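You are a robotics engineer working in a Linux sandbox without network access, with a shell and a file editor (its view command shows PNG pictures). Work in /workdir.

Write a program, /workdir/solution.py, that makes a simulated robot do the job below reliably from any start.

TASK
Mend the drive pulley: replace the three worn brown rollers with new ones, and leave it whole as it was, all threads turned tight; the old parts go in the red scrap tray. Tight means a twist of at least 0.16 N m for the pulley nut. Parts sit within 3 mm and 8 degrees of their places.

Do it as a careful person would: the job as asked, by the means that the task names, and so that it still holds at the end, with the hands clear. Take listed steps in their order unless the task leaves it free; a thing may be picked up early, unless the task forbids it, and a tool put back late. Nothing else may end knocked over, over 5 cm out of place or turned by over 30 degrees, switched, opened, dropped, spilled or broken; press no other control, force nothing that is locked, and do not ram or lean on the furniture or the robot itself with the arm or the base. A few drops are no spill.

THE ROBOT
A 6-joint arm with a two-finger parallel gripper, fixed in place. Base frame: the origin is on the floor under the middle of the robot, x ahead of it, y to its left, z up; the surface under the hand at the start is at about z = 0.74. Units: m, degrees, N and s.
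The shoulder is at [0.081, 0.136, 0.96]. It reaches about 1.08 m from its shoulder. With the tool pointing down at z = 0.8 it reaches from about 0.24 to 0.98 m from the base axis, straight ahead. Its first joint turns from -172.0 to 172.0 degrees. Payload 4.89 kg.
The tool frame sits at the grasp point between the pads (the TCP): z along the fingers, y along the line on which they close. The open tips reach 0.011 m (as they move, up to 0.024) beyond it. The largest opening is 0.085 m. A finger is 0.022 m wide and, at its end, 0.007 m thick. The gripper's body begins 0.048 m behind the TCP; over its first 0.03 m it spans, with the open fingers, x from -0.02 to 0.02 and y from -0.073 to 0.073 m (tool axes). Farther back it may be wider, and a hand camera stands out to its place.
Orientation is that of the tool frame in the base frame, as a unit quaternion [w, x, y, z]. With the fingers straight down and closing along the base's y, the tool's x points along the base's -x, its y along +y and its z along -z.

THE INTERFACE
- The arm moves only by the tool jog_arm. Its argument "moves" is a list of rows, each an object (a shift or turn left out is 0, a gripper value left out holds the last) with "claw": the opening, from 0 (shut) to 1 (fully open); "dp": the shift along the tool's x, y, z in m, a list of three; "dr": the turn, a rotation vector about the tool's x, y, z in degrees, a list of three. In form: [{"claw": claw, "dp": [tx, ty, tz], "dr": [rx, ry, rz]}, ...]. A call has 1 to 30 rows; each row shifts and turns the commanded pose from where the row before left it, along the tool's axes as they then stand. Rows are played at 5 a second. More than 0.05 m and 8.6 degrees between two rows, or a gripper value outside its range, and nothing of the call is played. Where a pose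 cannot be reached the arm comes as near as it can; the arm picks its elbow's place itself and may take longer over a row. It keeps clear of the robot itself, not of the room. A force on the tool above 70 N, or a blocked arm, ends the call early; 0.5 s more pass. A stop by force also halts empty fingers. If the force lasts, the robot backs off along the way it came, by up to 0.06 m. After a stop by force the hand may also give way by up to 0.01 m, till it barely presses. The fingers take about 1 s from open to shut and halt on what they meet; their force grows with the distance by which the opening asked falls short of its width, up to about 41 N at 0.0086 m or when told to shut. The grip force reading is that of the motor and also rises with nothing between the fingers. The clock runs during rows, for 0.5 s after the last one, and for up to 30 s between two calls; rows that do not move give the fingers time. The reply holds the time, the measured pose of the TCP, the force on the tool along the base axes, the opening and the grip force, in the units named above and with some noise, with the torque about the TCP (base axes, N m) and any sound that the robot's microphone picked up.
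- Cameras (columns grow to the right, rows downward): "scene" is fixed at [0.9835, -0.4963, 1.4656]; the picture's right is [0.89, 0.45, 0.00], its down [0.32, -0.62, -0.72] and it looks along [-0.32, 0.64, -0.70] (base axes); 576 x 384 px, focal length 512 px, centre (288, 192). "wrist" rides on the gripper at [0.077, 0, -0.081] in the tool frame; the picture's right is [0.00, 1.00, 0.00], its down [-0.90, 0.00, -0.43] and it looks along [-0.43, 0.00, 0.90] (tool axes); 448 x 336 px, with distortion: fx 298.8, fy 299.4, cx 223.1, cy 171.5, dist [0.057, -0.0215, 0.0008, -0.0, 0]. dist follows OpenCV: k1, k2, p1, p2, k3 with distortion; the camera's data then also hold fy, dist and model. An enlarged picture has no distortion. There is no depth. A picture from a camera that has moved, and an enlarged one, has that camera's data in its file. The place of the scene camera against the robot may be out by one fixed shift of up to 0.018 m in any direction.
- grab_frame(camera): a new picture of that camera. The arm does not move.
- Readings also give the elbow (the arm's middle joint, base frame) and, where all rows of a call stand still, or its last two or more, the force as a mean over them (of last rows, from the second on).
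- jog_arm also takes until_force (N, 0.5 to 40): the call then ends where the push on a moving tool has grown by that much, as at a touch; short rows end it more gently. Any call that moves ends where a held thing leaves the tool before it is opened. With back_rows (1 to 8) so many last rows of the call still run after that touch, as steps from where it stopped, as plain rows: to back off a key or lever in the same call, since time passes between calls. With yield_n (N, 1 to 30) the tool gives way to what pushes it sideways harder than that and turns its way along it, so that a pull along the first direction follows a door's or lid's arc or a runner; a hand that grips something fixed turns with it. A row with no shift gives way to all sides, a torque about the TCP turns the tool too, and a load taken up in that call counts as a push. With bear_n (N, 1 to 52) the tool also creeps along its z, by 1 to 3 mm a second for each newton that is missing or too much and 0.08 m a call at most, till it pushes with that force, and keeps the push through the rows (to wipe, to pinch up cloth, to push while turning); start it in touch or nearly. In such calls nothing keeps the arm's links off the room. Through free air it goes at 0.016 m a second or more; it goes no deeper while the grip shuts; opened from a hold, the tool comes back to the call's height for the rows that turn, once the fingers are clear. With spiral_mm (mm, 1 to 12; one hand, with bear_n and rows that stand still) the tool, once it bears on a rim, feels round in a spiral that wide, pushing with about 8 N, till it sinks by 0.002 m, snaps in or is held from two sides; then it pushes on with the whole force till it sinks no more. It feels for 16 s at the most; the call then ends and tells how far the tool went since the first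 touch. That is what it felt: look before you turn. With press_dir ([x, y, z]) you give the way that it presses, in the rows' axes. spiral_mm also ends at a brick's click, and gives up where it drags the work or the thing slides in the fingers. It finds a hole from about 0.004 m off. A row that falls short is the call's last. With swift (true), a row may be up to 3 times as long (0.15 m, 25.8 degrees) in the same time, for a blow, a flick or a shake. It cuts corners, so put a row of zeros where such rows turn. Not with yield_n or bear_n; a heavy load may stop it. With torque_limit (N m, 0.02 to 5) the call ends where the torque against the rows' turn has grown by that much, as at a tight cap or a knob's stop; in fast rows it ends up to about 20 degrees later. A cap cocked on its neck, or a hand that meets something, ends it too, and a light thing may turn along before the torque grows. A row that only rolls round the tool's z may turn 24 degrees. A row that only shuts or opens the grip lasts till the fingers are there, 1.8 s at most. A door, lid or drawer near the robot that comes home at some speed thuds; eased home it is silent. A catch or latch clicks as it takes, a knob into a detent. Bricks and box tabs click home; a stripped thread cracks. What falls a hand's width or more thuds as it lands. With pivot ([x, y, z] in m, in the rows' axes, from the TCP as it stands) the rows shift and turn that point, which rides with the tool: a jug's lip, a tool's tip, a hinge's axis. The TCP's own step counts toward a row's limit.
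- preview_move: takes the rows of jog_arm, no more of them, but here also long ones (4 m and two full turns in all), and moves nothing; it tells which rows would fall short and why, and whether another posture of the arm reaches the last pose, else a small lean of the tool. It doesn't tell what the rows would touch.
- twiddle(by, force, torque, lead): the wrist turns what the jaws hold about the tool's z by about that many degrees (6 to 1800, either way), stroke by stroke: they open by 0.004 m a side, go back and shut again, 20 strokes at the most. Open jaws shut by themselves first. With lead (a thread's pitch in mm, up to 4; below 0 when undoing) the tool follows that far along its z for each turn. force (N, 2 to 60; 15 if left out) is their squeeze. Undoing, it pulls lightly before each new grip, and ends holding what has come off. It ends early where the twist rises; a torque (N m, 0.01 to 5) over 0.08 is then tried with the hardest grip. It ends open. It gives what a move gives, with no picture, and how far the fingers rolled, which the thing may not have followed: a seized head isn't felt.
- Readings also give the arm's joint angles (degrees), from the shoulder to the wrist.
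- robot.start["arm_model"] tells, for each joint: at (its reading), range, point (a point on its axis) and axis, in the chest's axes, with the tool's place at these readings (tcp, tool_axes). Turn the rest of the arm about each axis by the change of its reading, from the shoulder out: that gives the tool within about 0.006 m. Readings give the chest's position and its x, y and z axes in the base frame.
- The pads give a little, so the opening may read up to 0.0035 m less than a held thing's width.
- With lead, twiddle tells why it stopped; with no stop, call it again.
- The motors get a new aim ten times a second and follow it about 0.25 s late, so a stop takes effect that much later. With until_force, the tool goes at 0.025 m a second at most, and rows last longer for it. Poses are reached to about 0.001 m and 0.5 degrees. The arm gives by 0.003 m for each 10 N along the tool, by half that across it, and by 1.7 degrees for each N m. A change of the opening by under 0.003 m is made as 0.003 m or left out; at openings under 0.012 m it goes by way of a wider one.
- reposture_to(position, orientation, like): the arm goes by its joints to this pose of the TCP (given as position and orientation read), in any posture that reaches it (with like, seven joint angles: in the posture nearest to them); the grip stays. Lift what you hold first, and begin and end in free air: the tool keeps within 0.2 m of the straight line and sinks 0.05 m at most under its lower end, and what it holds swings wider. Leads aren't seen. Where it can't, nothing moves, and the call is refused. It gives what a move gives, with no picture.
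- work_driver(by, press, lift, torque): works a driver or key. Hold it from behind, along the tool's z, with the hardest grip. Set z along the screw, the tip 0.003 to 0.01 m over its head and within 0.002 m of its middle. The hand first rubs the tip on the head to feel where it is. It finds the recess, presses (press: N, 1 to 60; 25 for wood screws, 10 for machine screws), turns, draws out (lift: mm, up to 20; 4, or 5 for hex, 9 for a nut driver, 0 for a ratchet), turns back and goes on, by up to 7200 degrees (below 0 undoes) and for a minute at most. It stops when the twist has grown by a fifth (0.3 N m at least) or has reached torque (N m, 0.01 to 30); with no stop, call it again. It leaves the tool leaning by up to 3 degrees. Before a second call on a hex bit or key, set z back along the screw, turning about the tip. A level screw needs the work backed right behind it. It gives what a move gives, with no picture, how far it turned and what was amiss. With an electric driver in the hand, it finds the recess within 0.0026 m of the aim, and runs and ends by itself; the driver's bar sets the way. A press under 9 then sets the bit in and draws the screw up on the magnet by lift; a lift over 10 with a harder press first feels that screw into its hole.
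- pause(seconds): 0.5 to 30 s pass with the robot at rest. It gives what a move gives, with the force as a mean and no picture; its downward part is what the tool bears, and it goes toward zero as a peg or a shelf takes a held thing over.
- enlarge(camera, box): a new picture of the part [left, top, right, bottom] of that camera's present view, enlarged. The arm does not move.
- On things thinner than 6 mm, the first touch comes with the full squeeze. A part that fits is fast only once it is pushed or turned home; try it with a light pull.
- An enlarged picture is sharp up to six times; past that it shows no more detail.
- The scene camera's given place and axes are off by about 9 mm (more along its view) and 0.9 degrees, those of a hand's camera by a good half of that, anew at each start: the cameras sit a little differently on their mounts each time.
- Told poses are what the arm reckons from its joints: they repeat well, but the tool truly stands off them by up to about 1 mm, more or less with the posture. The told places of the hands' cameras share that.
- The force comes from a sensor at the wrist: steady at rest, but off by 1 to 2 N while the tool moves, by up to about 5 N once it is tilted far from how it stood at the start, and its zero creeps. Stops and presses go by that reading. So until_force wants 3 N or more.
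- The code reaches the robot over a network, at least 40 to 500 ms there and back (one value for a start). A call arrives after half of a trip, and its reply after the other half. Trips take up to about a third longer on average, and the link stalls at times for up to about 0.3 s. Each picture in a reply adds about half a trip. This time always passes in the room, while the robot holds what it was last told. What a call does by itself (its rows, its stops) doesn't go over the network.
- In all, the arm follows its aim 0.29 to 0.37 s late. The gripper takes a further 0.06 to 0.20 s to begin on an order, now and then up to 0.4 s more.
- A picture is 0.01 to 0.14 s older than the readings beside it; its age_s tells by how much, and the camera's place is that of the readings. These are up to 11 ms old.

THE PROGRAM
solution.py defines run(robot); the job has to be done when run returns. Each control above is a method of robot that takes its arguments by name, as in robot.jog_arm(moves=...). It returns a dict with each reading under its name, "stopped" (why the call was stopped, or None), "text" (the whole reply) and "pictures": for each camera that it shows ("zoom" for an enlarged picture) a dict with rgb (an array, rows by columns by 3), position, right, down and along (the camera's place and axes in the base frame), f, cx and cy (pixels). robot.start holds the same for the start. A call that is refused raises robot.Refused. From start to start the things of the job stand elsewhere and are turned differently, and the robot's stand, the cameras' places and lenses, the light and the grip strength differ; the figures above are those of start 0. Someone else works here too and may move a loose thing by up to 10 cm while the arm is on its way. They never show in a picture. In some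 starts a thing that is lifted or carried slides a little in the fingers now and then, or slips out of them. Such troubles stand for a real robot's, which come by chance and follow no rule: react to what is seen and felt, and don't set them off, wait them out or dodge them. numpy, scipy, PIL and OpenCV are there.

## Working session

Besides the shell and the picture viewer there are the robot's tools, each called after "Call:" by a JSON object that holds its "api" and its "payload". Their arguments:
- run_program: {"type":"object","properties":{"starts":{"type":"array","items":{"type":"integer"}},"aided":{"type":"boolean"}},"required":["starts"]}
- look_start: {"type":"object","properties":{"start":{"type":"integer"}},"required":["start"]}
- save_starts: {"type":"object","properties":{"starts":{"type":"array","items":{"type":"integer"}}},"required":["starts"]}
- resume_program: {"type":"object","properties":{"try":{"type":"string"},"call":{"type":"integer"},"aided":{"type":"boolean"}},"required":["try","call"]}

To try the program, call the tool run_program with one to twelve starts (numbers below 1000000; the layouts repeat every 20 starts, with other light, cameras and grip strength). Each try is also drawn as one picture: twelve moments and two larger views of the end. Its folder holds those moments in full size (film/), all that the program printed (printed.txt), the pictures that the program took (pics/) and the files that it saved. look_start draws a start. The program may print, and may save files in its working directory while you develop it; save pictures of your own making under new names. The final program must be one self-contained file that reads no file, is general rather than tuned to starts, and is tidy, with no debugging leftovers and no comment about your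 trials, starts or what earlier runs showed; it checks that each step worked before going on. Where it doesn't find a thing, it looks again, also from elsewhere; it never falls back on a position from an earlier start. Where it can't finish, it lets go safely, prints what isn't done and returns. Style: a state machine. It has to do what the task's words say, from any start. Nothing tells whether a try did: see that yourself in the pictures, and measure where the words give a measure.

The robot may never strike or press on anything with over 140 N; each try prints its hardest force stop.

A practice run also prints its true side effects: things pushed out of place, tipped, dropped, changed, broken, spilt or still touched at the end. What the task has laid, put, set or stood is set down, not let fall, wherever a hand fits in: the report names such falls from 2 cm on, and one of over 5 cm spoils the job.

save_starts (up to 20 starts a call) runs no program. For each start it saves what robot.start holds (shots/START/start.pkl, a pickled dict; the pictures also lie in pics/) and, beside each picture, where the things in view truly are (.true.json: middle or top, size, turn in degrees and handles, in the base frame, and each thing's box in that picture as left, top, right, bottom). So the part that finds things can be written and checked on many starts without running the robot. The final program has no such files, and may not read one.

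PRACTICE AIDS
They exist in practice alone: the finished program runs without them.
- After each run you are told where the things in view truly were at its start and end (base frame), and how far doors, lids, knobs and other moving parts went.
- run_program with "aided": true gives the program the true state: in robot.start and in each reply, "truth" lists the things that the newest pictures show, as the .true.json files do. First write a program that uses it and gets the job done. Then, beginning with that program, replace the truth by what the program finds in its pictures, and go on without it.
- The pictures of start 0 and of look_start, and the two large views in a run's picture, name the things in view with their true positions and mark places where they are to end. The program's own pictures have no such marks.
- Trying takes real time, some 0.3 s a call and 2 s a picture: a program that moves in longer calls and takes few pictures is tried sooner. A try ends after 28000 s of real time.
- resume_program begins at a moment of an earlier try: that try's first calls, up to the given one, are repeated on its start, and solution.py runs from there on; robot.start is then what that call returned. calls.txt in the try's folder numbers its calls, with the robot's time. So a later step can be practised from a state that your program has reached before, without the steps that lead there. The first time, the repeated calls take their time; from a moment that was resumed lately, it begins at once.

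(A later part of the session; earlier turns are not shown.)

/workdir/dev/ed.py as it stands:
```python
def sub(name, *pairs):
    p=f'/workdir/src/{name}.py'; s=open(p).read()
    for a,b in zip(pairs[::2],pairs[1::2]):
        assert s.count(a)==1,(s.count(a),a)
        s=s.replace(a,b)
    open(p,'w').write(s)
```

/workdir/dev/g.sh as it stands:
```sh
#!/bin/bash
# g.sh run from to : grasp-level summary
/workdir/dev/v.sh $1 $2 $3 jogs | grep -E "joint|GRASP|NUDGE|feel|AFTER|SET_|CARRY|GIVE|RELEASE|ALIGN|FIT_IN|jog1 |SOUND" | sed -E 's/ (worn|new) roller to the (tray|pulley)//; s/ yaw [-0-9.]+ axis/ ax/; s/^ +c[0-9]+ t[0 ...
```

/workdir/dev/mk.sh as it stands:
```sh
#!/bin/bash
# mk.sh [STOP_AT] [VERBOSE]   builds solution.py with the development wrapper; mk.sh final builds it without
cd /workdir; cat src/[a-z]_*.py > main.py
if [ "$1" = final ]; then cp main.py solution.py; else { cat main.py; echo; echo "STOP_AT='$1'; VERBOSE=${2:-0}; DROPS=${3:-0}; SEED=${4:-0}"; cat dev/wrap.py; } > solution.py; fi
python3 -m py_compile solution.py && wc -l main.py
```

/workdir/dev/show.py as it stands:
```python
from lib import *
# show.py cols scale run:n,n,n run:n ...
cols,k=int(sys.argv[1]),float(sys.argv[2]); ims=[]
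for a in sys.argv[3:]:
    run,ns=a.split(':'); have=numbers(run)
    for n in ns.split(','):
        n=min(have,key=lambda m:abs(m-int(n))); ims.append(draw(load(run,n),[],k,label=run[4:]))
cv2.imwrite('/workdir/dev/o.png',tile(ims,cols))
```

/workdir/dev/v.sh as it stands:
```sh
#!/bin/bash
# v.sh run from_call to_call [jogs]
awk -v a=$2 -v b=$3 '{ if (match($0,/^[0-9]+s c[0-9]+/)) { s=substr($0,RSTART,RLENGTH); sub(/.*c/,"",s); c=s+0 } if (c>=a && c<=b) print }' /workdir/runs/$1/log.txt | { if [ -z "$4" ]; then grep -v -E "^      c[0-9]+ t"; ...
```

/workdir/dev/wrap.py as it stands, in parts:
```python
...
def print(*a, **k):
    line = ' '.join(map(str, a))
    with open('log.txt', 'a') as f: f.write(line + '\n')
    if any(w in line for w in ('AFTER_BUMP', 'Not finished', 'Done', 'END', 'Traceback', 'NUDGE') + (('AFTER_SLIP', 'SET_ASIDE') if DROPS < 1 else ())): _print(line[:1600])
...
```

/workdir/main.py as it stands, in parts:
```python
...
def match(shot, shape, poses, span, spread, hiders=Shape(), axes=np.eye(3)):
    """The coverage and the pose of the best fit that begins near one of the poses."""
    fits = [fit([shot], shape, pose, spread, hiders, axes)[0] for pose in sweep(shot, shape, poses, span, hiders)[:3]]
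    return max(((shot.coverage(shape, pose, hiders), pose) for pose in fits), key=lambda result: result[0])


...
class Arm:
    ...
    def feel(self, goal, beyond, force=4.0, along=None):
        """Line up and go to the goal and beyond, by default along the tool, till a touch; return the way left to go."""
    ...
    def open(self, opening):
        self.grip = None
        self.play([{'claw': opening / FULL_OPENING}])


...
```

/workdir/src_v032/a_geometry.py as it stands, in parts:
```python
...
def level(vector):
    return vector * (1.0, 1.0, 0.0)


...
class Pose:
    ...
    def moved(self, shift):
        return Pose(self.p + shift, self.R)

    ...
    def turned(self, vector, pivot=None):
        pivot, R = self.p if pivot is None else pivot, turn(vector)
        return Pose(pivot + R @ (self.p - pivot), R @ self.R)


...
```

Call:
{"api": "run_program", "payload": {"starts": [200,201,202,203,204,205,206,207,208,209], "aided": true}}

```text
start 200: the program ran to its end; ended at 575 s after 305 calls; force stops 0; side effects: none; picture: runs/034_start200/film.png
truly, at the start (base frame, m): new blue roller middle [0.526, 0.21, 0.756], turned -140.0 degrees; new blue roller middle [0.554, 0.176, 0.756], turned -140.0 degrees; new blue roller middle [0.582, 0.142, 0.756], turned -140.0 degrees; ramp plate middle [0.647, 0.053, 0.804], turned -45.0 degrees; spacer ring middle [0.647, 0.053, 0.817], turned -45.0 degrees; pulley nut middle [0.647, 0.053, 0.829], turned -45.0 degrees; red scrap tray top [0.77, -0.112, 0.744], turned -29.0 degrees; red scrap tray middle [0.77, -0.112, 0.754], turned -29.0 degrees
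truly, at the end (base frame, m): ramp plate middle [0.647, 0.052, 0.804], turned -45.0 degrees; worn brown roller middle [0.732, -0.113, 0.754], turned -30.0 degrees; worn brown roller middle [0.753, -0.082, 0.754], turned -30.0 degrees; worn brown roller middle [0.763, -0.129, 0.754], turned 151.0 degrees; red scrap tray top [0.77, -0.112, 0.744], turned -29.0 degrees; red scrap tray middle [0.77, -0.112, 0.754], turned -29.0 degrees
Done: the worn rollers are in the tray, the new ones are in, and the pulley nut is tight.
END t 575.1 bench 740.22 calls 305

start 201: the program ran to its end; ended at 685 s after 304 calls; force stops 0; side effects: none; picture: runs/034_start201/film.png
truly, at the start (base frame, m): new blue roller middle [0.752, -0.333, 0.756], turned 180.0 degrees; new blue roller middle [0.751, -0.377, 0.756], turned 180.0 degrees; new blue roller middle [0.751, -0.421, 0.756], turned 180.0 degrees; white roller middle [0.645, -0.489, 0.786], turned 90.0 degrees; ramp plate middle [0.645, -0.52, 0.804], turned -90.0 degrees; spacer ring middle [0.645, -0.52, 0.817], turned -90.0 degrees; pulley nut middle [0.645, -0.52, 0.829], turned -90.0 degrees; worn brown roller middle [0.618, -0.504, 0.786], turned 150.0 degrees; red scrap tray top [0.738, -0.659, 0.744], turned -90.0 degrees; brass thumb nut middle [0.728, -0.197, 0.764], turned -90.0 degrees; brass thumb nut middle [0.728, -0.147, 0.764], turned -90.0 degrees; brass thumb nut middle [0.728, -0.097, 0.764], turned -90.0 degrees; brass thumb nut middle [0.778, -0.097, 0.764], turned -90.0 degrees; nut board middle [0.773, -0.146, 0.748], turned -90.0 degrees; pressure gauge middle [0.821, -0.13, 0.77], turned -90.0 degrees; yellow air inlet middle [0.821, -0.19, 0.766], turned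 -90.0 degrees
truly, at the end (base frame, m): new blue roller middle [0.618, -0.505, 0.786], turned 150.0 degrees; white roller middle [0.645, -0.489, 0.786], turned 90.0 degrees; ramp plate middle [0.645, -0.519, 0.804], turned -90.0 degrees; spacer ring middle [0.645, -0.519, 0.817], turned -91.0 degrees; pulley nut middle [0.645, -0.52, 0.829], turned 70.0 degrees; worn brown roller middle [0.76, -0.628, 0.754], turned 0.0 degrees; worn brown roller middle [0.72, -0.626, 0.754], turned -60.0 degrees; worn brown roller middle [0.722, -0.662, 0.754], turned 120.0 degrees; red scrap tray top [0.738, -0.659, 0.744], turned -90.0 degrees; red scrap tray middle [0.738, -0.659, 0.754], turned -90.0 degrees; roller board middle [0.841, -0.377, 0.745], turned -90.0 degrees; drive pulley leaflet middle [1.092, -0.523, 0.873], turned -94.0 degrees
Done: the worn rollers are in the tray, the new ones are in, and the pulley nut is tight.
END t 684.9 bench 739.42 calls 304

start 202: the program ran to its end; ended at 567 s after 305 calls; force stops 0; side effects: none; picture: runs/034_start202/film.png
truly, at the start (base frame, m): new blue roller middle [0.556, -0.354, 0.756], turned -176.0 degrees; new blue roller middle [0.56, -0.398, 0.756], turned -176.0 degrees; new blue roller middle [0.563, -0.442, 0.756], turned -176.0 degrees; ramp plate middle [0.545, -0.57, 0.804], turned -90.0 degrees; spacer ring middle [0.545, -0.57, 0.817], turned -90.0 degrees; pulley nut middle [0.545, -0.57, 0.829], turned -90.0 degrees; worn brown roller middle [0.518, -0.554, 0.786], turned 150.0 degrees; red scrap tray top [0.596, -0.742, 0.744], turned -117.0 degrees
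truly, at the end (base frame, m): ramp plate middle [0.544, -0.57, 0.804], turned -90.0 degrees; spacer ring middle [0.545, -0.57, 0.817], turned -91.0 degrees; pulley nut middle [0.545, -0.57, 0.829], turned 70.0 degrees; worn brown roller middle [0.566, -0.765, 0.754], turned -90.0 degrees; worn brown roller middle [0.595, -0.706, 0.754], turned -60.0 degrees; worn brown roller middle [0.58, -0.731, 0.754], turned 90.0 degrees; red scrap tray top [0.596, -0.742, 0.744], turned -117.0 degrees; red scrap tray middle [0.596, -0.742, 0.754], turned -117.0 degrees; roller board middle [0.649, -0.391, 0.745], turned -86.0 degrees
Done: the worn rollers are in the tray, the new ones are in, and the pulley nut is tight.
END t 566.9 bench 739.32 calls 305

start 203: the program ran to its end; ended at 741 s after 341 calls; force stops 0; side effects: none; picture: runs/034_start203/film.png
truly, at the start (base frame, m): new blue roller middle [0.591, -0.255, 0.756], turned -180.0 degrees; new blue roller middle [0.591, -0.299, 0.756], turned -180.0 degrees; new blue roller middle [0.591, -0.343, 0.756], turned -180.0 degrees; white roller middle [0.468, -0.435, 0.786], turned -150.0 degrees; ramp plate middle [0.495, -0.42, 0.804], turned -90.0 degrees; spacer ring middle [0.495, -0.42, 0.817], turned -90.0 degrees; pulley nut middle [0.495, -0.42, 0.829], turned -90.0 degrees; worn brown roller middle [0.495, -0.451, 0.786], turned -90.0 degrees; red scrap tray top [0.541, -0.564, 0.744], turned -74.0 degrees; red scrap tray middle [0.541, -0.564, 0.754], turned -74.0 degrees
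truly, at the end (base frame, m): new blue roller middle [0.495, -0.451, 0.786], turned -90.0 degrees; white roller middle [0.469, -0.435, 0.786], turned -150.0 degrees; ramp plate middle [0.495, -0.42, 0.804], turned -90.0 degrees; spacer ring middle [0.495, -0.419, 0.817], turned -99.0 degrees; pulley nut middle [0.495, -0.42, 0.829], turned 68.0 degrees; worn brown roller middle [0.557, -0.558, 0.754], turned -60.0 degrees; worn brown roller middle [0.516, -0.541, 0.754], turned -60.0 degrees; worn brown roller middle [0.548, -0.527, 0.754], turned 121.0 degrees; red scrap tray top [0.541, -0.564, 0.744], turned -74.0 degrees; red scrap tray middle [0.541, -0.564, 0.754], turned -74.0 degrees; roller board middle [0.681, -0.299, 0.745], turned -90.0 degrees; drive pulley leaflet middle [0.945, -0.485, 0.873], turned -88.0 degrees
196s c73 AFTER_SLIP pulley nut to the mat w 0.0 z 796.9 roll 8 F -0.5 T 0.01
504s c234 AFTER_SLIP ramp plate to the pulley w 0.0 z 858.5 roll 13 F -0.7 T -0.03
Done: the worn rollers are in the tray, the new ones are in, and the pulley nut is tight.
END t 741.1 bench 739.92 calls 341

start 204: the program ran to its end; ended at 655 s after 308 calls; force stops 0; side effects: none; picture: runs/034_start204/film.png
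truly, at the start (base frame, m): new blue roller middle [0.708, -0.349, 0.756], turned 149.0 degrees; new blue roller middle [0.685, -0.386, 0.756], turned 149.0 degrees; new blue roller middle [0.662, -0.424, 0.756], turned 149.0 degrees; ramp plate middle [0.645, -0.57, 0.804], turned -90.0 degrees; spacer ring middle [0.645, -0.57, 0.817], turned -90.0 degrees; pulley nut middle [0.645, -0.57, 0.829], turned -90.0 degrees; red scrap tray top [0.617, -0.768, 0.744], turned -68.0 degrees; roller board middle [0.762, -0.433, 0.745], turned -121.0 degrees; brass thumb nut middle [0.728, -0.247, 0.764], turned -90.0 degrees
truly, at the end (base frame, m): ramp plate middle [0.645, -0.569, 0.804], turned -90.0 degrees; spacer ring middle [0.645, -0.569, 0.817], turned -88.0 degrees; pulley nut middle [0.645, -0.57, 0.829], turned 69.0 degrees; worn brown roller middle [0.635, -0.765, 0.754], turned -60.0 degrees; worn brown roller middle [0.59, -0.748, 0.754], turned -60.0 degrees; worn brown roller middle [0.622, -0.734, 0.754], turned 120.0 degrees; red scrap tray top [0.617, -0.768, 0.744], turned -68.0 degrees; red scrap tray middle [0.617, -0.768, 0.754], turned -68.0 degrees; roller board middle [0.762, -0.433, 0.745], turned -121.0 degrees
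Done: the worn rollers are in the tray, the new ones are in, and the pulley nut is tight.
END t 655.0 bench 739.82 calls 308

start 205: the program ran to its end; ended at 716 s after 308 calls; force stops 0; side effects: none; picture: runs/034_start205/film.png
truly, at the start (base frame, m): new blue roller middle [0.568, -0.173, 0.756], turned 163.0 degrees; new blue roller middle [0.555, -0.215, 0.756], turned 163.0 degrees; new blue roller middle [0.542, -0.257, 0.756], turned 163.0 degrees; white roller middle [0.518, -0.385, 0.786], turned -150.0 degrees; ramp plate middle [0.545, -0.37, 0.804], turned -90.0 degrees; spacer ring middle [0.545, -0.37, 0.817], turned -90.0 degrees; pulley nut middle [0.545, -0.37, 0.829], turned -90.0 degrees; worn brown roller middle [0.545, -0.401, 0.786], turned -90.0 degrees; red scrap tray top [0.479, -0.52, 0.744], turned -54.0 degrees; roller board middle [0.641, -0.242, 0.745], turned -107.0 degrees; brass thumb nut middle [0.628, -0.047, 0.764], turned -90.0 degrees; red scrap tray middle [0.479, -0.52, 0.754], turned -54.0 degrees; brass thumb nut middle [0.628, 0.003, 0.764], turned -90.0 degrees
truly, at the end (base frame, m): new blue roller middle [0.545, -0.401, 0.786], turned 90.0 degrees; white roller middle [0.518, -0.385, 0.786], turned -150.0 degrees; ramp plate middle [0.545, -0.37, 0.804], turned -91.0 degrees; spacer ring middle [0.545, -0.37, 0.817], turned -92.0 degrees; pulley nut middle [0.545, -0.37, 0.829], turned 130.0 degrees; worn brown roller middle [0.466, -0.533, 0.754], turned -60.0 degrees; worn brown roller middle [0.445, -0.503, 0.754], turned -60.0 degrees; worn brown roller middle [0.472, -0.481, 0.754], turned 120.0 degrees; red scrap tray top [0.479, -0.52, 0.744], turned -54.0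 degrees; red scrap tray middle [0.479, -0.52, 0.754], turned -54.0 degrees; roller board middle [0.641, -0.242, 0.745], turned -107.0 degrees
Done: the worn rollers are in the tray, the new ones are in, and the pulley nut is tight.
END t 715.5 bench 740.22 calls 308

start 206: the program ran to its end; ended at 587 s after 305 calls; force stops 0; side effects: none; picture: runs/034_start206/film.png
truly, at the start (base frame, m): new blue roller middle [0.752, -0.405, 0.756], turned -170.0 degrees; new blue roller middle [0.76, -0.448, 0.756], turned -170.0 degrees; new blue roller middle [0.768, -0.492, 0.756], turned -170.0 degrees; ramp plate middle [0.645, -0.52, 0.804], turned -90.0 degrees; spacer ring middle [0.645, -0.52, 0.817], turned -90.0 degrees; pulley nut middle [0.645, -0.52, 0.829], turned -90.0 degrees; red scrap tray top [0.594, -0.358, 0.744], turned -59.0 degrees; red scrap tray middle [0.594, -0.358, 0.754], turned -59.0 degrees; brass thumb nut middle [0.728, -0.197, 0.764], turned -90.0 degrees
truly, at the end (base frame, m): ramp plate middle [0.644, -0.52, 0.804], turned -90.0 degrees; spacer ring middle [0.645, -0.519, 0.817], turned -91.0 degrees; pulley nut middle [0.645, -0.52, 0.829], turned 68.0 degrees; worn brown roller middle [0.577, -0.365, 0.754], turned -60.0 degrees; worn brown roller middle [0.561, -0.339, 0.754], turned -61.0 degrees; worn brown roller middle [0.592, -0.319, 0.754], turned 120.0 degrees; red scrap tray top [0.594, -0.358, 0.744], turned -59.0 degrees; red scrap tray middle [0.594, -0.358, 0.754], turned -59.0 degrees; brass thumb nut middle [0.728, -0.197, 0.764], turned -90.0 degrees; roller board middle [0.849, -0.433, 0.745], turned -80.0 degrees; brass thumb nut middle [0.728, -0.147, 0.764],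 turned -90.0 degrees; yellow air inlet middle [0.821, -0.19, 0.766], turned -90.0 degrees; nut board middle [0.773, -0.146, 0.748], turned -90.0 degrees; pressure gauge middle [0.821, -0.13, 0.77], turned -90.0 degrees; blue test plate middle [0.922, -0.143, 0.754], turned -90.0 degrees
Done: the worn rollers are in the tray, the new ones are in, and the pulley nut is tight.
END t 586.7 bench 740.32 calls 305

start 207: the program ran to its end; ended at 652 s after 303 calls; force stops 0; side effects: none; picture: runs/034_start207/film.png
truly, at the start (base frame, m): new blue roller middle [0.539, -0.279, 0.756], turned 176.0 degrees; new blue roller middle [0.536, -0.323, 0.756], turned 176.0 degrees; new blue roller middle [0.534, -0.367, 0.756], turned 176.0 degrees; ramp plate middle [0.545, -0.52, 0.804], turned -90.0 degrees; spacer ring middle [0.545, -0.52, 0.817], turned -90.0 degrees; pulley nut middle [0.545, -0.52, 0.829], turned -90.0 degrees; red scrap tray top [0.499, -0.714, 0.744], turned -97.0 degrees; brass thumb nut middle [0.628, -0.097, 0.764], turned -90.0 degrees; brass thumb nut middle [0.628, -0.147, 0.764], turned -90.0 degrees; brass thumb nut middle [0.628, -0.197, 0.764], turned -90.0 degrees; brass thumb nut middle [0.678, -0.097, 0.764], turned -90.0 degrees; pressure gauge middle [0.721, -0.13, 0.77], turned -90.0 degrees; nut board middle [0.673, -0.146, 0.748], turned -90.0 degrees; yellow air inlet middle [0.721, -0.19, 0.766], turned -90.0 degrees; roller board middle [0.626, -0.329, 0.745], turned -94.0 degrees; blue test plate middle [0.823, -0.143, 0.754], turned -90.0 degrees
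truly, at the end (base frame, m): ramp plate middle [0.545, -0.519, 0.804], turned -90.0 degrees; spacer ring middle [0.545, -0.52, 0.817], turned -91.0 degrees; pulley nut middle [0.545, -0.52, 0.829], turned 74.0 degrees; worn brown roller middle [0.483, -0.714, 0.754], turned -60.0 degrees; worn brown roller middle [0.484, -0.679, 0.754], turned -60.0 degrees; worn brown roller middle [0.523, -0.686, 0.754], turned 120.0 degrees; red scrap tray top [0.499, -0.714, 0.744], turned -97.0 degrees; red scrap tray middle [0.499, -0.714, 0.754], turned -97.0 degrees
Done: the worn rollers are in the tray, the new ones are in, and the pulley nut is tight.
END t 652.4 bench 738.62 calls 303

start 208: the program ran to its end; ended at 681 s after 348 calls; force stops 0; side effects: none; picture: runs/034_start208/film.png
truly, at the start (base frame, m): new blue roller middle [0.525, -0.357, 0.756], turned 150.0 degrees; new blue roller middle [0.503, -0.395, 0.756], turned 150.0 degrees; new blue roller middle [0.481, -0.433, 0.756], turned 150.0 degrees; ramp plate middle [0.495, -0.57, 0.804], turned -90.0 degrees; spacer ring middle [0.495, -0.57, 0.817], turned -90.0 degrees; pulley nut middle [0.495, -0.57, 0.829], turned -90.0 degrees; red scrap tray top [0.561, -0.747, 0.744], turned -89.0 degrees; brass thumb nut middle [0.578, -0.247, 0.764], turned -90.0 degrees; brass thumb nut middle [0.578, -0.197, 0.764], turned -90.0 degrees; brass thumb nut middle [0.578, -0.147, 0.764], turned -90.0 degrees; brass thumb nut middle [0.628, -0.147, 0.764], turned -90.0 degrees; pressure gauge middle [0.671, -0.18, 0.77], turned -90.0 degrees; nut board middle [0.623, -0.196, 0.748], turned -90.0 degrees; yellow air inlet middle [0.671, -0.24, 0.766], turned -90.0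 degrees; roller board middle [0.581, -0.44, 0.745], turned -120.0 degrees
truly, at the end (base frame, m): ramp plate middle [0.495, -0.57, 0.804], turned -90.0 degrees; spacer ring middle [0.495, -0.569, 0.817], turned -76.0 degrees; pulley nut middle [0.495, -0.57, 0.829], turned 48.0 degrees; worn brown roller middle [0.543, -0.746, 0.754], turned -60.0 degrees; worn brown roller middle [0.543, -0.717, 0.754], turned 120.0 degrees; worn brown roller middle [0.576, -0.712, 0.754], turned 150.0 degrees; red scrap tray top [0.561, -0.747, 0.744], turned -89.0 degrees; red scrap tray middle [0.561, -0.747, 0.754], turned -89.0 degrees; roller board middle [0.581, -0.44, 0.745], turned -120.0 degrees; drive pulley leaflet middle [0.935, -0.593, 0.873], turned -97.0 degrees
220s c98 AFTER_SLIP ramp plate to the mat w 0.0 z 877.6 roll -4 F -0.2 T -0.02
478s c247 SET_ASIDE ramp plate to the pulley w 27.7 z 841.5 roll -4 F -2.1 T -0.02
Done: the worn rollers are in the tray, the new ones are in, and the pulley nut is tight.
END t 680.7 bench 739.72 calls 348

start 209: the program ran to its end; ended at 602 s after 305 calls; force stops 0; side effects: none; picture: runs/034_start209/film.png
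truly, at the start (base frame, m): new blue roller middle [0.786, -0.233, 0.756], turned 152.0 degrees; new blue roller middle [0.765, -0.272, 0.756], turned 152.0 degrees; new blue roller middle [0.745, -0.311, 0.756], turned 152.0 degrees; white roller middle [0.618, -0.486, 0.786], turned -150.0 degrees; ramp plate middle [0.645, -0.47, 0.804], turned -90.0 degrees; spacer ring middle [0.645, -0.47, 0.817], turned -90.0 degrees; pulley nut middle [0.645, -0.47, 0.829], turned -90.0 degrees; worn brown roller middle [0.645, -0.501, 0.786], turned -90.0 degrees; red scrap tray top [0.643, -0.641, 0.744], turned -66.0 degrees
truly, at the end (base frame, m): new blue roller middle [0.645, -0.501, 0.786], turned -91.0 degrees; white roller middle [0.617, -0.485, 0.786], turned -150.0 degrees; ramp plate middle [0.644, -0.47, 0.804], turned -90.0 degrees; spacer ring middle [0.644, -0.47, 0.817], turned -90.0 degrees; pulley nut middle [0.645, -0.47, 0.829], turned 68.0 degrees; worn brown roller middle [0.628, -0.651, 0.754], turned -60.0 degrees; worn brown roller middle [0.612, -0.617, 0.754], turned -60.0 degrees; worn brown roller middle [0.646, -0.602, 0.754], turned 120.0 degrees; red scrap tray top [0.643, -0.641, 0.744], turned -66.0 degrees; red scrap tray middle [0.643, -0.641, 0.754], turned -66.0 degrees; roller board middle [0.845, -0.314, 0.745], turned -118.0 degrees
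Done: the worn rollers are in the tray, the new ones are in, and the pulley nut is tight.
END t 602.4 bench 740.12 calls 305
```

```bash
cd /workdir; for s in 200 201 202 203 204 205 206 207 208 209; do echo -n "$s: "; awk '/TIGHTEN/{f=1} f&&/Tz/{match($0,/Tz [-0-9.]+/); v=v" "substr($0,RSTART+3,RLENGTH-3)} /CHECK_ALL/{f=0} END{print v}' runs/034_start$s/log.txt; done; dev/g.sh 034_start208 90 115 | cut -c1-200;  dev/g.sh 034_start208 236 275 | cut -c1-200; dev/v.sh 034_start208 243 249 | cut -c1-200; dev/g.sh 034_start203 68 95 | cut -c1-200; dev/g.sh 034_start203 228 260 | cut -c1-200
```

```text
200:  0.11 0.18 0.14 0.21 0.2 0.22 0.29 0.32 0.0 -0.01
201:  0.14 0.13 0.15 0.21 0.21 0.26 0.3 0.35 -0.01 -0.03
202:  0.11 0.15 0.14 0.19 0.24 0.22 0.34 0.36 0.02 0.0
203:  0.1 0.13 0.17 0.18 0.19 0.27 0.28 0.38 0.34 -0.01 0.0
204:  0.1 0.12 0.16 0.18 0.24 0.26 0.27 0.3 0.35 0.01 -0.01
205:  0.1 0.11 0.12 0.15 0.2 0.23 0.28 0.34 0.37 0.0 0.0
206:  0.13 0.12 0.14 0.16 0.23 0.24 0.27 0.34 0.39 -0.01 -0.02
207:  0.11 0.12 0.18 0.19 0.24 0.3 0.33 0.02 -0.01
208:  0.13 0.14 0.15 0.19 0.21 0.27 0.25 0.35 0.42 -0.01 -0.02
209:  0.13 0.15 0.16 0.2 0.23 0.26 0.27 0.35 0.44 0.01 0.0

211s c93 GRASP ramp plate to the mat w 37.0 z 860.5 roll -4 | feel left None | w 28.1
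217s c96 CARRY ramp plate to the mat w 28.1 z 825.6 roll -4 | w 0.0
220s c98 AFTER_SLIP ramp plate to the mat w 0.0 z 877.6 roll -4
 joint at[495.5 -569.9 803.8] ax[0.00 -0.00 1.00] err[0.5 1.1 -0.2] yaw -90 tilt 0 cov 0.84
227s c102 GRASP ramp plate to the mat w 37.0 z 859.7 roll -4 | feel left None | w 28.1
234s c106 CARRY ramp plate to the mat w 28.1 z 840.3 roll -4
239s c108 SET_DOWN ramp plate to the mat w 28.1 z 797.2 roll 4 | feel left 0.1
244s c110 RELEASE ramp plate to the mat w 28.1 z 769.3 roll 4 | w 37.3

478s c247 SET_ASIDE ramp plate to the pulley w 27.7 z 841.5 roll -4
478s c247 CARRY ramp plate to the pulley w 27.7 z 841.5 roll -4
482s c249 SET_DOWN ramp plate to the pulley w 27.7 z 796.7 roll 4 | feel left 1.4
487s c251 RELEASE ramp plate to the pulley w 27.7 z 769.7 roll 4 | w 37.3
 joint at[642.2 -619.0 747.6] ax[0.01 -0.01 1.00] err[0.2 1.0 0.6] yaw -95 tilt 0 cov 0.92
498s c258 GRASP ramp plate to the pulley w 37.0 z 800.3 roll 9 | feel left None | w 28.1
504s c261 CARRY ramp plate to the pulley w 28.1 z 769.6 roll 9
509s c263 ALIGN ramp plate to the pulley w 28.1 z 870.9 roll -4
509s c264 FIT_IN ramp plate to the pulley w 28.1 z 870.9 roll -4 | feel left 0.5
518s c266 RELEASE ramp plate to the pulley w 28.1 z 826.1 roll -5 | w 37.3
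 joint at[451.0 -704.7 745.5] ax[-0.01 -0.04 1.00] err[1.0 0.3 -0.5] yaw -90 tilt 0 cov 0.95
528s c274 GRASP spacer ring to the pulley w 31.7 z 793.4 roll -10 | feel left None | w 22.1
478s c247 SET_ASIDE ramp plate to the pulley w 27.7 z 841.5 roll -4
478s c247 CARRY ramp plate to the pulley w 27.7 z 841.5 roll -4
482s c249 SET_DOWN ramp plate to the pulley w 27.7 z 796.7 roll 4
    feel left 1.4 off[-0.0 0.6 1.4] F -1.2

189s c70 CARRY pulley nut to the mat w 18.9 z 863.4 roll -166 | w 18.9 | w 0.0
196s c73 AFTER_SLIP pulley nut to the mat w 0.0 z 796.9 roll 8
 joint at[645.5 -515.4 747.0] ax[0.00 0.00 1.00] err[-0.5 0.6 1.0] yaw -30 tilt 0 cov 0.91
203s c78 GRASP pulley nut to the mat w 32.4 z 797.2 roll 8 | feel left None | w 18.9
210s c81 CARRY pulley nut to the mat w 18.9 z 768.1 roll 8
214s c83 SET_DOWN pulley nut to the mat w 18.9 z 795.4 roll 9 | feel left 0.9
219s c85 RELEASE pulley nut to the mat w 18.9 z 768.4 roll 9 | w 28.1
227s c91 GRASP spacer ring to the mat w 34.0 z 867.4 roll 3 | feel left None | w 21.9
233s c94 CARRY spacer ring to the mat w 21.9 z 836.9 roll 3

494s c229 GRASP ramp plate to the pulley w 37.3 z 799.2 roll 13 | feel left None | w 28.1
501s c232 CARRY ramp plate to the pulley w 28.1 z 768.4 roll 13 | w 0.0
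504s c234 AFTER_SLIP ramp plate to the pulley w 0.0 z 858.5 roll 13
 joint at[480.2 -258.5 747.4] ax[0.00 -0.00 1.00] err[0.2 0.5 0.4] yaw -91 tilt 0 cov 0.96
512s c238 GRASP ramp plate to the pulley w 37.5 z 798.9 roll 13 | feel left None | w 28.1
520s c241 CARRY ramp plate to the pulley w 28.1 z 769.3 roll 13
525s c243 ALIGN ramp plate to the pulley w 28.1 z 870.7 roll 3
525s c244 FIT_IN ramp plate to the pulley w 28.1 z 870.7 roll 3 | feel left 0.0
534s c246 RELEASE ramp plate to the pulley w 28.1 z 825.7 roll 3 | w 37.3
 joint at[636.5 -447.4 744.7] ax[-0.01 0.03 1.00] err[0.5 -0.4 -1.3] yaw -97 tilt 0 cov 0.98
544s c253 GRASP spacer ring to the pulley w 34.3 z 797.0 roll 12 | feel left None | w 21.6
551s c256 CARRY spacer ring to the pulley w 21.6 z 765.2 roll 12
556s c258 ALIGN spacer ring to the pulley w 21.6 z 868.1 roll 3
556s c259 FIT_IN spacer ring to the pulley w 21.6 z 868.1 roll 3 | feel left -1.0
```

```bash
cd /workdir; dev/v.sh 034_start208 218 247 jogs | cut -c1-200; python3 dev/show.py 3 0.9 034_start208:222,228,232
```

```text
432s c220 CHECK_ROLLERS  w 19.5 z 859.5 roll -155
      c221 t434.1 jog7 p[528.7 -544.4 900.4] j7 -100.3 F[-0.2 -0.9 -0.1] Tz 0.0 w 84.8 
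    s222 white roller cov 0.86 at[495.1 -539.0 785.7] yaw -89.2 axis[-1.00 -0.01 0.00] err[0.1 -0.0 -0.3] yaw 90 tilt 90
    s222 white roller cov 0.74 at[469.2 -584.2 785.7] yaw 30.5 axis[0.51 -0.86 -0.00] err[0.2 0.8 -0.3] yaw -150 tilt 90
    s222 white roller cov 0.76 at[522.2 -584.6 785.7] yaw 151.1 axis[0.48 0.88 0.00] err[-0.8 1.4 -0.3] yaw -30 tilt 90
    s222 new roller cov 1.00 at[522.1 -553.5 785.7] yaw -149.5 axis[-0.51 0.86 0.00] err[0.1 0.5 -0.3] yaw 31 tilt 90
    s222 new roller cov 0.92 at[469.1 -554.8 785.7] yaw -29.7 axis[-0.49 -0.87 -0.00] err[0.1 0.2 -0.3] yaw 150 tilt 90
    s222 new roller cov 1.00 at[495.9 -600.2 785.7] yaw 90.3 axis[1.00 0.01 0.00] err[0.9 0.8 -0.3] yaw -90 tilt 90
434s c222 LOCATE ramp plate to the pulley w 84.8 z 900.4 roll -100
      c223 t437.4 jog8 p[670.1 -593.1 935.1] j7 -99.8 F[-0.9 0.3 -0.1] Tz 0.01 w 84.8 
    s224 ramp plate cov 0.97 at[642.8 -620.9 747.1] yaw 29.8 axis[0.00 -0.00 1.00] err[0.8 0.1 0.1] yaw -91 tilt 0
437s c224 APPROACH ramp plate to the pulley w 84.8 z 935.1 roll -100
      c225 t442.0 jog12 p[643.5 -621.3 798.7] j7 4.3 F[-0.5 -0.4 0.4] Tz 0.02 w 37.0 
    joint at[642.6 -620.8 746.6] yaw 29.7 axis[0.00 0.01 1.00] err[0.6 0.2 -0.4] yaw -91 tilt 0 cov 0.92
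    s224 first
442s c226 GRASP ramp plate to the pulley w 37.0 z 798.7 roll 4
      c227 t444.6 jog4 p[642.4 -620.2 784.1] j7 4.3 F[-0.3 0.1 0.6] Tz 0.01 w 37.0 
      c228 t446.8 jog7 p[642.6 -621.1 768.1] j7 4.4 F[-0.1 0.0 0.3] Tz 0.01 w 37.0 
    feel left None off[-0.0 -0.3 -0.2] F 0.3
      c229 t448.4 jog1 p[642.6 -621.0 768.0] j7 4.5 F[-0.4 0.4 1.3] Tz 0.02 w 28.1 
448s c229 CARRY ramp plate to the pulley w 28.1 z 768.0 roll 5
      c230 t450.2 jog5 p[642.7 -620.9 877.8] j7 4.5 F[-0.3 0.0 -2.1] Tz -0.02 w 28.1 
      c231 t453.2 jog11 p[495.5 -569.6 870.1] j7 -4.2 F[-0.1 -0.2 -1.6] Tz 0.0 w 28.1 
453s c231 ALIGN ramp plate to the pulley w 28.1 z 870.1 roll -4
    s232 ramp plate cov 0.84 at[495.6 -569.1 848.7] yaw 30.5 axis[-0.01 -0.00 1.00] err[0.6 -0.1 -0.3] yaw -90 tilt 1
    s232 ramp plate cov 0.83 at[495.5 -569.1 848.7] yaw 30.6 axis[-0.01 -0.00 1.00] err[0.5 -0.1 -0.3] yaw -90 tilt 1
    s232 ramp plate cov 0.86 at[495.6 -569.1 848.7] yaw 30.6 axis[-0.01 -0.00 1.00] err[0.6 -0.1 -0.3] yaw -90 tilt 1
    s232 ramp plate cov 0.83 at[495.5 -569.2 848.6] yaw 30.6 axis[-0.01 -0.00 1.00] err[0.5 -0.2 -0.4] yaw -90 tilt 1
453s c232 FIT_IN ramp plate to the pulley w 28.1 z 870.1 roll -4
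      c233 t459.3 jog7 p[495.7 -569.9 840.5] j7 -4.0 F[0.0 -0.1 -1.2] Tz 0.01 w 28.1 
      c234 t460.9 jog12 p[495.9 -569.9 835.8] j7 -4.1 F[0.0 -0.2 -0.1] Tz 0.01 w 28.1 stopped in row 5: touch
    feel left 11.0 off[0.3 -0.2 11.0] F -0.1
      c235 t461.9 jog1 p[495.6 -569.9 840.9] j7 -4.0 F[-0.4 -0.1 -2.0] Tz -0.02 w 28.1 
      c236 t463.5 jog13 p[496.1 -569.5 835.8] j7 -4.0 F[0.2 -0.5 0.0] Tz 0.03 w 28.1 stopped in row 5: touch
    feel left 11.0 off[-0.3 -0.3 11.0] F 0.0
      c237 t464.5 jog1 p[496.1 -569.1 841.2] j7 -4.1 F[-0.2 0.0 -2.4] Tz -0.02 w 28.1 
      c238 t466.1 jog13 p[494.9 -570.1 835.7] j7 -4.1 F[0.8 -0.4 -1.8] Tz -0.01 w 28.1 stopped in row 5: touch
    feel left 10.9 off[0.1 0.1 10.9] F -1.8
      c239 t467.1 jog1 p[494.9 -570.1 841.3] j7 -4.1 F[0.2 -0.2 -2.3] Tz -0.02 w 28.1 
      c240 t468.8 jog13 p[495.4 -569.1 835.5] j7 -4.0 F[0.2 -0.7 0.4] Tz -0.01 w 28.1 stopped in row 5: touch
    feel left 10.7 off[0.3 -0.2 10.7] F 0.4
      c241 t469.8 jog1 p[495.3 -569.2 841.0] j7 -4.0 F[-0.1 0.1 -1.8] Tz -0.02 w 28.1 
      c242 t471.4 jog13 p[495.6 -570.3 835.5] j7 -4.1 F[0.1 0.4 0.5] Tz 0.01 w 28.1 stopped in row 5: touch
    feel left 10.7 off[-0.4 0.2 10.7] F 0.5
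      c243 t472.4 jog1 p[495.5 -570.2 840.8] j7 -4.1 F[0.2 -0.4 -2.4] Tz -0.02 w 28.1 
      c244 t473.9 jog13 p[495.5 -569.0 835.6] j7 -4.0 F[-0.1 -0.9 -1.6] Tz 0.0 w 27.7 stopped in row 5: touch
    feel left 10.8 off[0.8 -0.9 10.8] F -1.6
      c245 t474.9 jog1 p[495.4 -568.9 840.7] j7 -3.9 F[1.0 -4.3 -3.6] Tz -0.01 w 27.7 
      c246 t476.5 jog12 p[496.0 -570.6 835.8] j7 -4.2 F[-0.2 -0.3 -1.6] Tz 0.01 w 27.7 stopped in row 4: touch
    feel left 11.0 off[-0.5 0.6 11.0] F -1.6
      c247 t477.5 jog1 p[496.0 -570.8 841.5] j7 -4.2 F[-0.2 0.0 -2.1] Tz -0.02 w 27.7 
478s c247 SET_ASIDE ramp plate to the pulley w 27.7 z 841.5 roll -4
478s c247 CARRY ramp plate to the pulley w 27.7 z 841.5 roll -4
      c248 t478.7 jog2 p[495.7 -570.2 877.8] j7 -4.2 F[-0.5 -0.2 -2.2] Tz -0.01 w 27.7 
      c249 t482.3 jog14 p[642.9 -621.0 796.7] j7 3.9 F[-0.3 -0.2 -1.5] Tz 0.0 w 27.7 
```

View /workdir/dev/o.png

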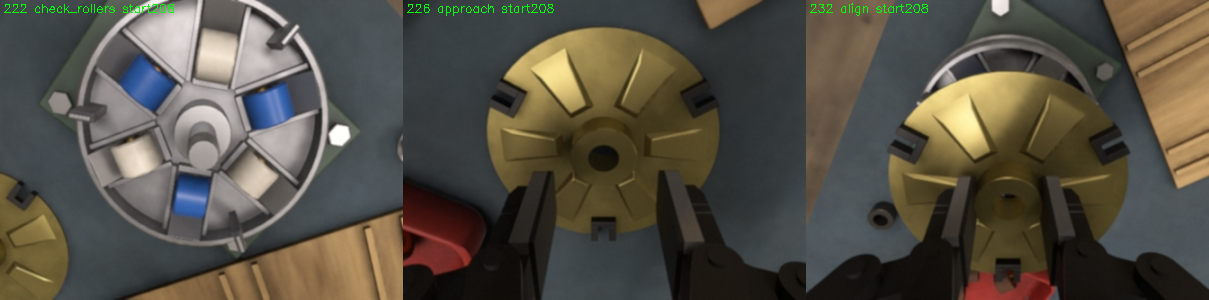

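```bash
cd /workdir; python3 - <<'E'
import glob,re,collections
C=collections.defaultdict(list)
for f in sorted(glob.glob('runs/0[23]*/log.txt')):
    cur=None
    for l in open(f):
        m=re.match(r'\d+s c(\d+) (\w+) (.*?) to the',l)
        if m or re.match(r'\d+s c',l):
            cur=None
            if m and m.group(2) in('FIT_IN','START_NUT'): cur=[f.split('/')[1]]; C[m.group(3)].append(cur)
        m=re.match(r'    feel left (\S+)',l)
        if m and cur: cur.append(m.group(1))
for k,v in C.items():
    print(k,len(v),'first time',sum(len(x)==2 for x in v))
    for x in v:
        if len(x)>2: print('   ',*x)
E
```

```text
new roller 163 first time 142
    020_start15 4.6 4.2 5.7 5.6 5.8 5.9 5.8
    020_start15 7.4 7.3 7.2 7.2 7.2 7.2 7.1
    020_start15 7.0 6.6 7.4 7.2 7.2 7.2 7.3
    020_start15 7.1 7.1 7.1 7.3 7.3 7.1 7.0
    020_start15 7.0 6.9 6.9 6.9 7.0 6.1 7.2
    020_start15 6.2 7.3 5.3 7.2 6.2 6.3 6.7
    020_start15 6.7 5.6 6.7 6.8 6.7 6.7 6.8
    020_start15 6.7 6.8 6.6 6.8 6.6 6.8 6.7
    020_start15 7.5 7.4 7.5 7.4 7.4 6.2 7.2
    020_start15 6.9 -0.0
    020_start15 6.9 6.9 1.8
    020_start15 6.0 4.1 6.1 5.9 5.9 6.0 6.0
    020_start15 6.5 6.7 6.7 6.8 6.9 7.0 6.9
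    020_start15 7.5 7.5 5.8 7.7 5.7 7.4 7.7
    020_start15 6.6 1.1
    021_start17 14.9 14.7 13.6 14.9 14.7 13.7 14.8
    021_start19 7.5 7.2 0.5
    026_start102 5.4 4.8 -0.2
    026_start107 4.9 5.3 -0.8
    034_start203 6.0 -0.2
    034_start206 4.8 -0.9
ramp plate 58 first time 45
    020_start15 9.5 9.3 9.5 9.1 9.2 8.8 9.1
    020_start15 9.5 9.4 9.5 9.2 9.3 9.2 9.4
    020_start15 10.0 9.7 9.7 9.4 9.5 9.3 9.6
    020_start15 9.5 9.6 9.6 9.3 9.5 9.5 9.5
    020_start15 9.3 9.1 9.2 9.2 9.3 8.9 9.1
    020_start15 9.6 9.4 9.5 9.5 9.2 9.3 9.4
    020_start15 9.5 9.5 9.6 9.1 9.4 9.2 9.4
    020_start15 9.2 9.5 9.3 9.3 9.1 9.2 9.3
    020_start15 9.3 9.1 8.9 9.2 9.1 9.0 8.9
    020_start15 9.6 9.5 9.4 9.4 9.3 9.3 9.2
    025_start1 9.3 8.9 9.0 9.0 9.0 9.1 8.8
    026_start106 7.0 12.6 18.5 23.8 None -1.9
    034_start208 11.0 11.0 10.9 10.7 10.7 10.8 11.0
spacer ring 48 first time 44
    026_start106 17.1 16.4 16.6 16.6 10.6 16.1 3.6
    026_start106 16.9 16.6 16.5 16.5 15.0 16.2 None
    026_start106 17.5 16.9 18.0 17.7 3.7 9.9 -4.6
    028_start99259 21.5 0.0
pulley nut 53 first time 45
    026_start106 -1.3 -1.2 -1.1
    026_start106 -1.2 -1.4 -1.2
    026_start106 -1.5 -1.1 -1.1
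    026_start106 -1.7 -1.5 -1.5
    026_start106 -1.0 -1.0 -1.0
    026_start106 -1.2 -1.2 -1.0
    026_start106 -1.4 -1.5 -1.5
    026_start106 -1.3 -1.5 -1.4
```

```bash
cd /workdir/dev; python3 - <<'E'
from ed import sub
sub('e_job',
"""        \"\"\"Lower the held part straight down, shifting it a little where it lands early; tell whether it got there.\"\"\"
        for x, y in (0, 0), (0, 1), (0, -1), (1, 0), (-1, 0), (2, 0), (-2, 0):
            self.idle_push = self.arm.push
            left = self.arm.feel(aim.moved(0.9 * level(x * aim.x + y * aim.y)), beyond, force, -Z)
""","""        \"\"\"Lower the held part, shifting and turning it a little where it lands early; tell whether it got there.\"\"\"
        for x, y, spin in (0, 0, 0), (0, 1, 1), (0, -1, -1), (1, 0, 2), (-1, 0, -2), (2, 0, 0), (-2, 0, 0):
            self.idle_push = self.arm.push
            left = self.arm.feel(aim.moved(0.9 * level(x * aim.x + y * aim.y)).turned(Z * spin), beyond, force, -Z)
""")
E
grep -n "def turned" -A3 ../src/a_geometry.py; ./mk.sh none 1 0.25 0; awk 'length>120{print FILENAME": "FNR}' ../src/*.py
```

```text
93:    def turned(self, vector, pivot=None):
94-        pivot, R = self.p if pivot is None else pivot, turn(vector)
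95-        return Pose(pivot + R @ (self.p - pivot), R @ self.R)
96-
1640 main.py
```

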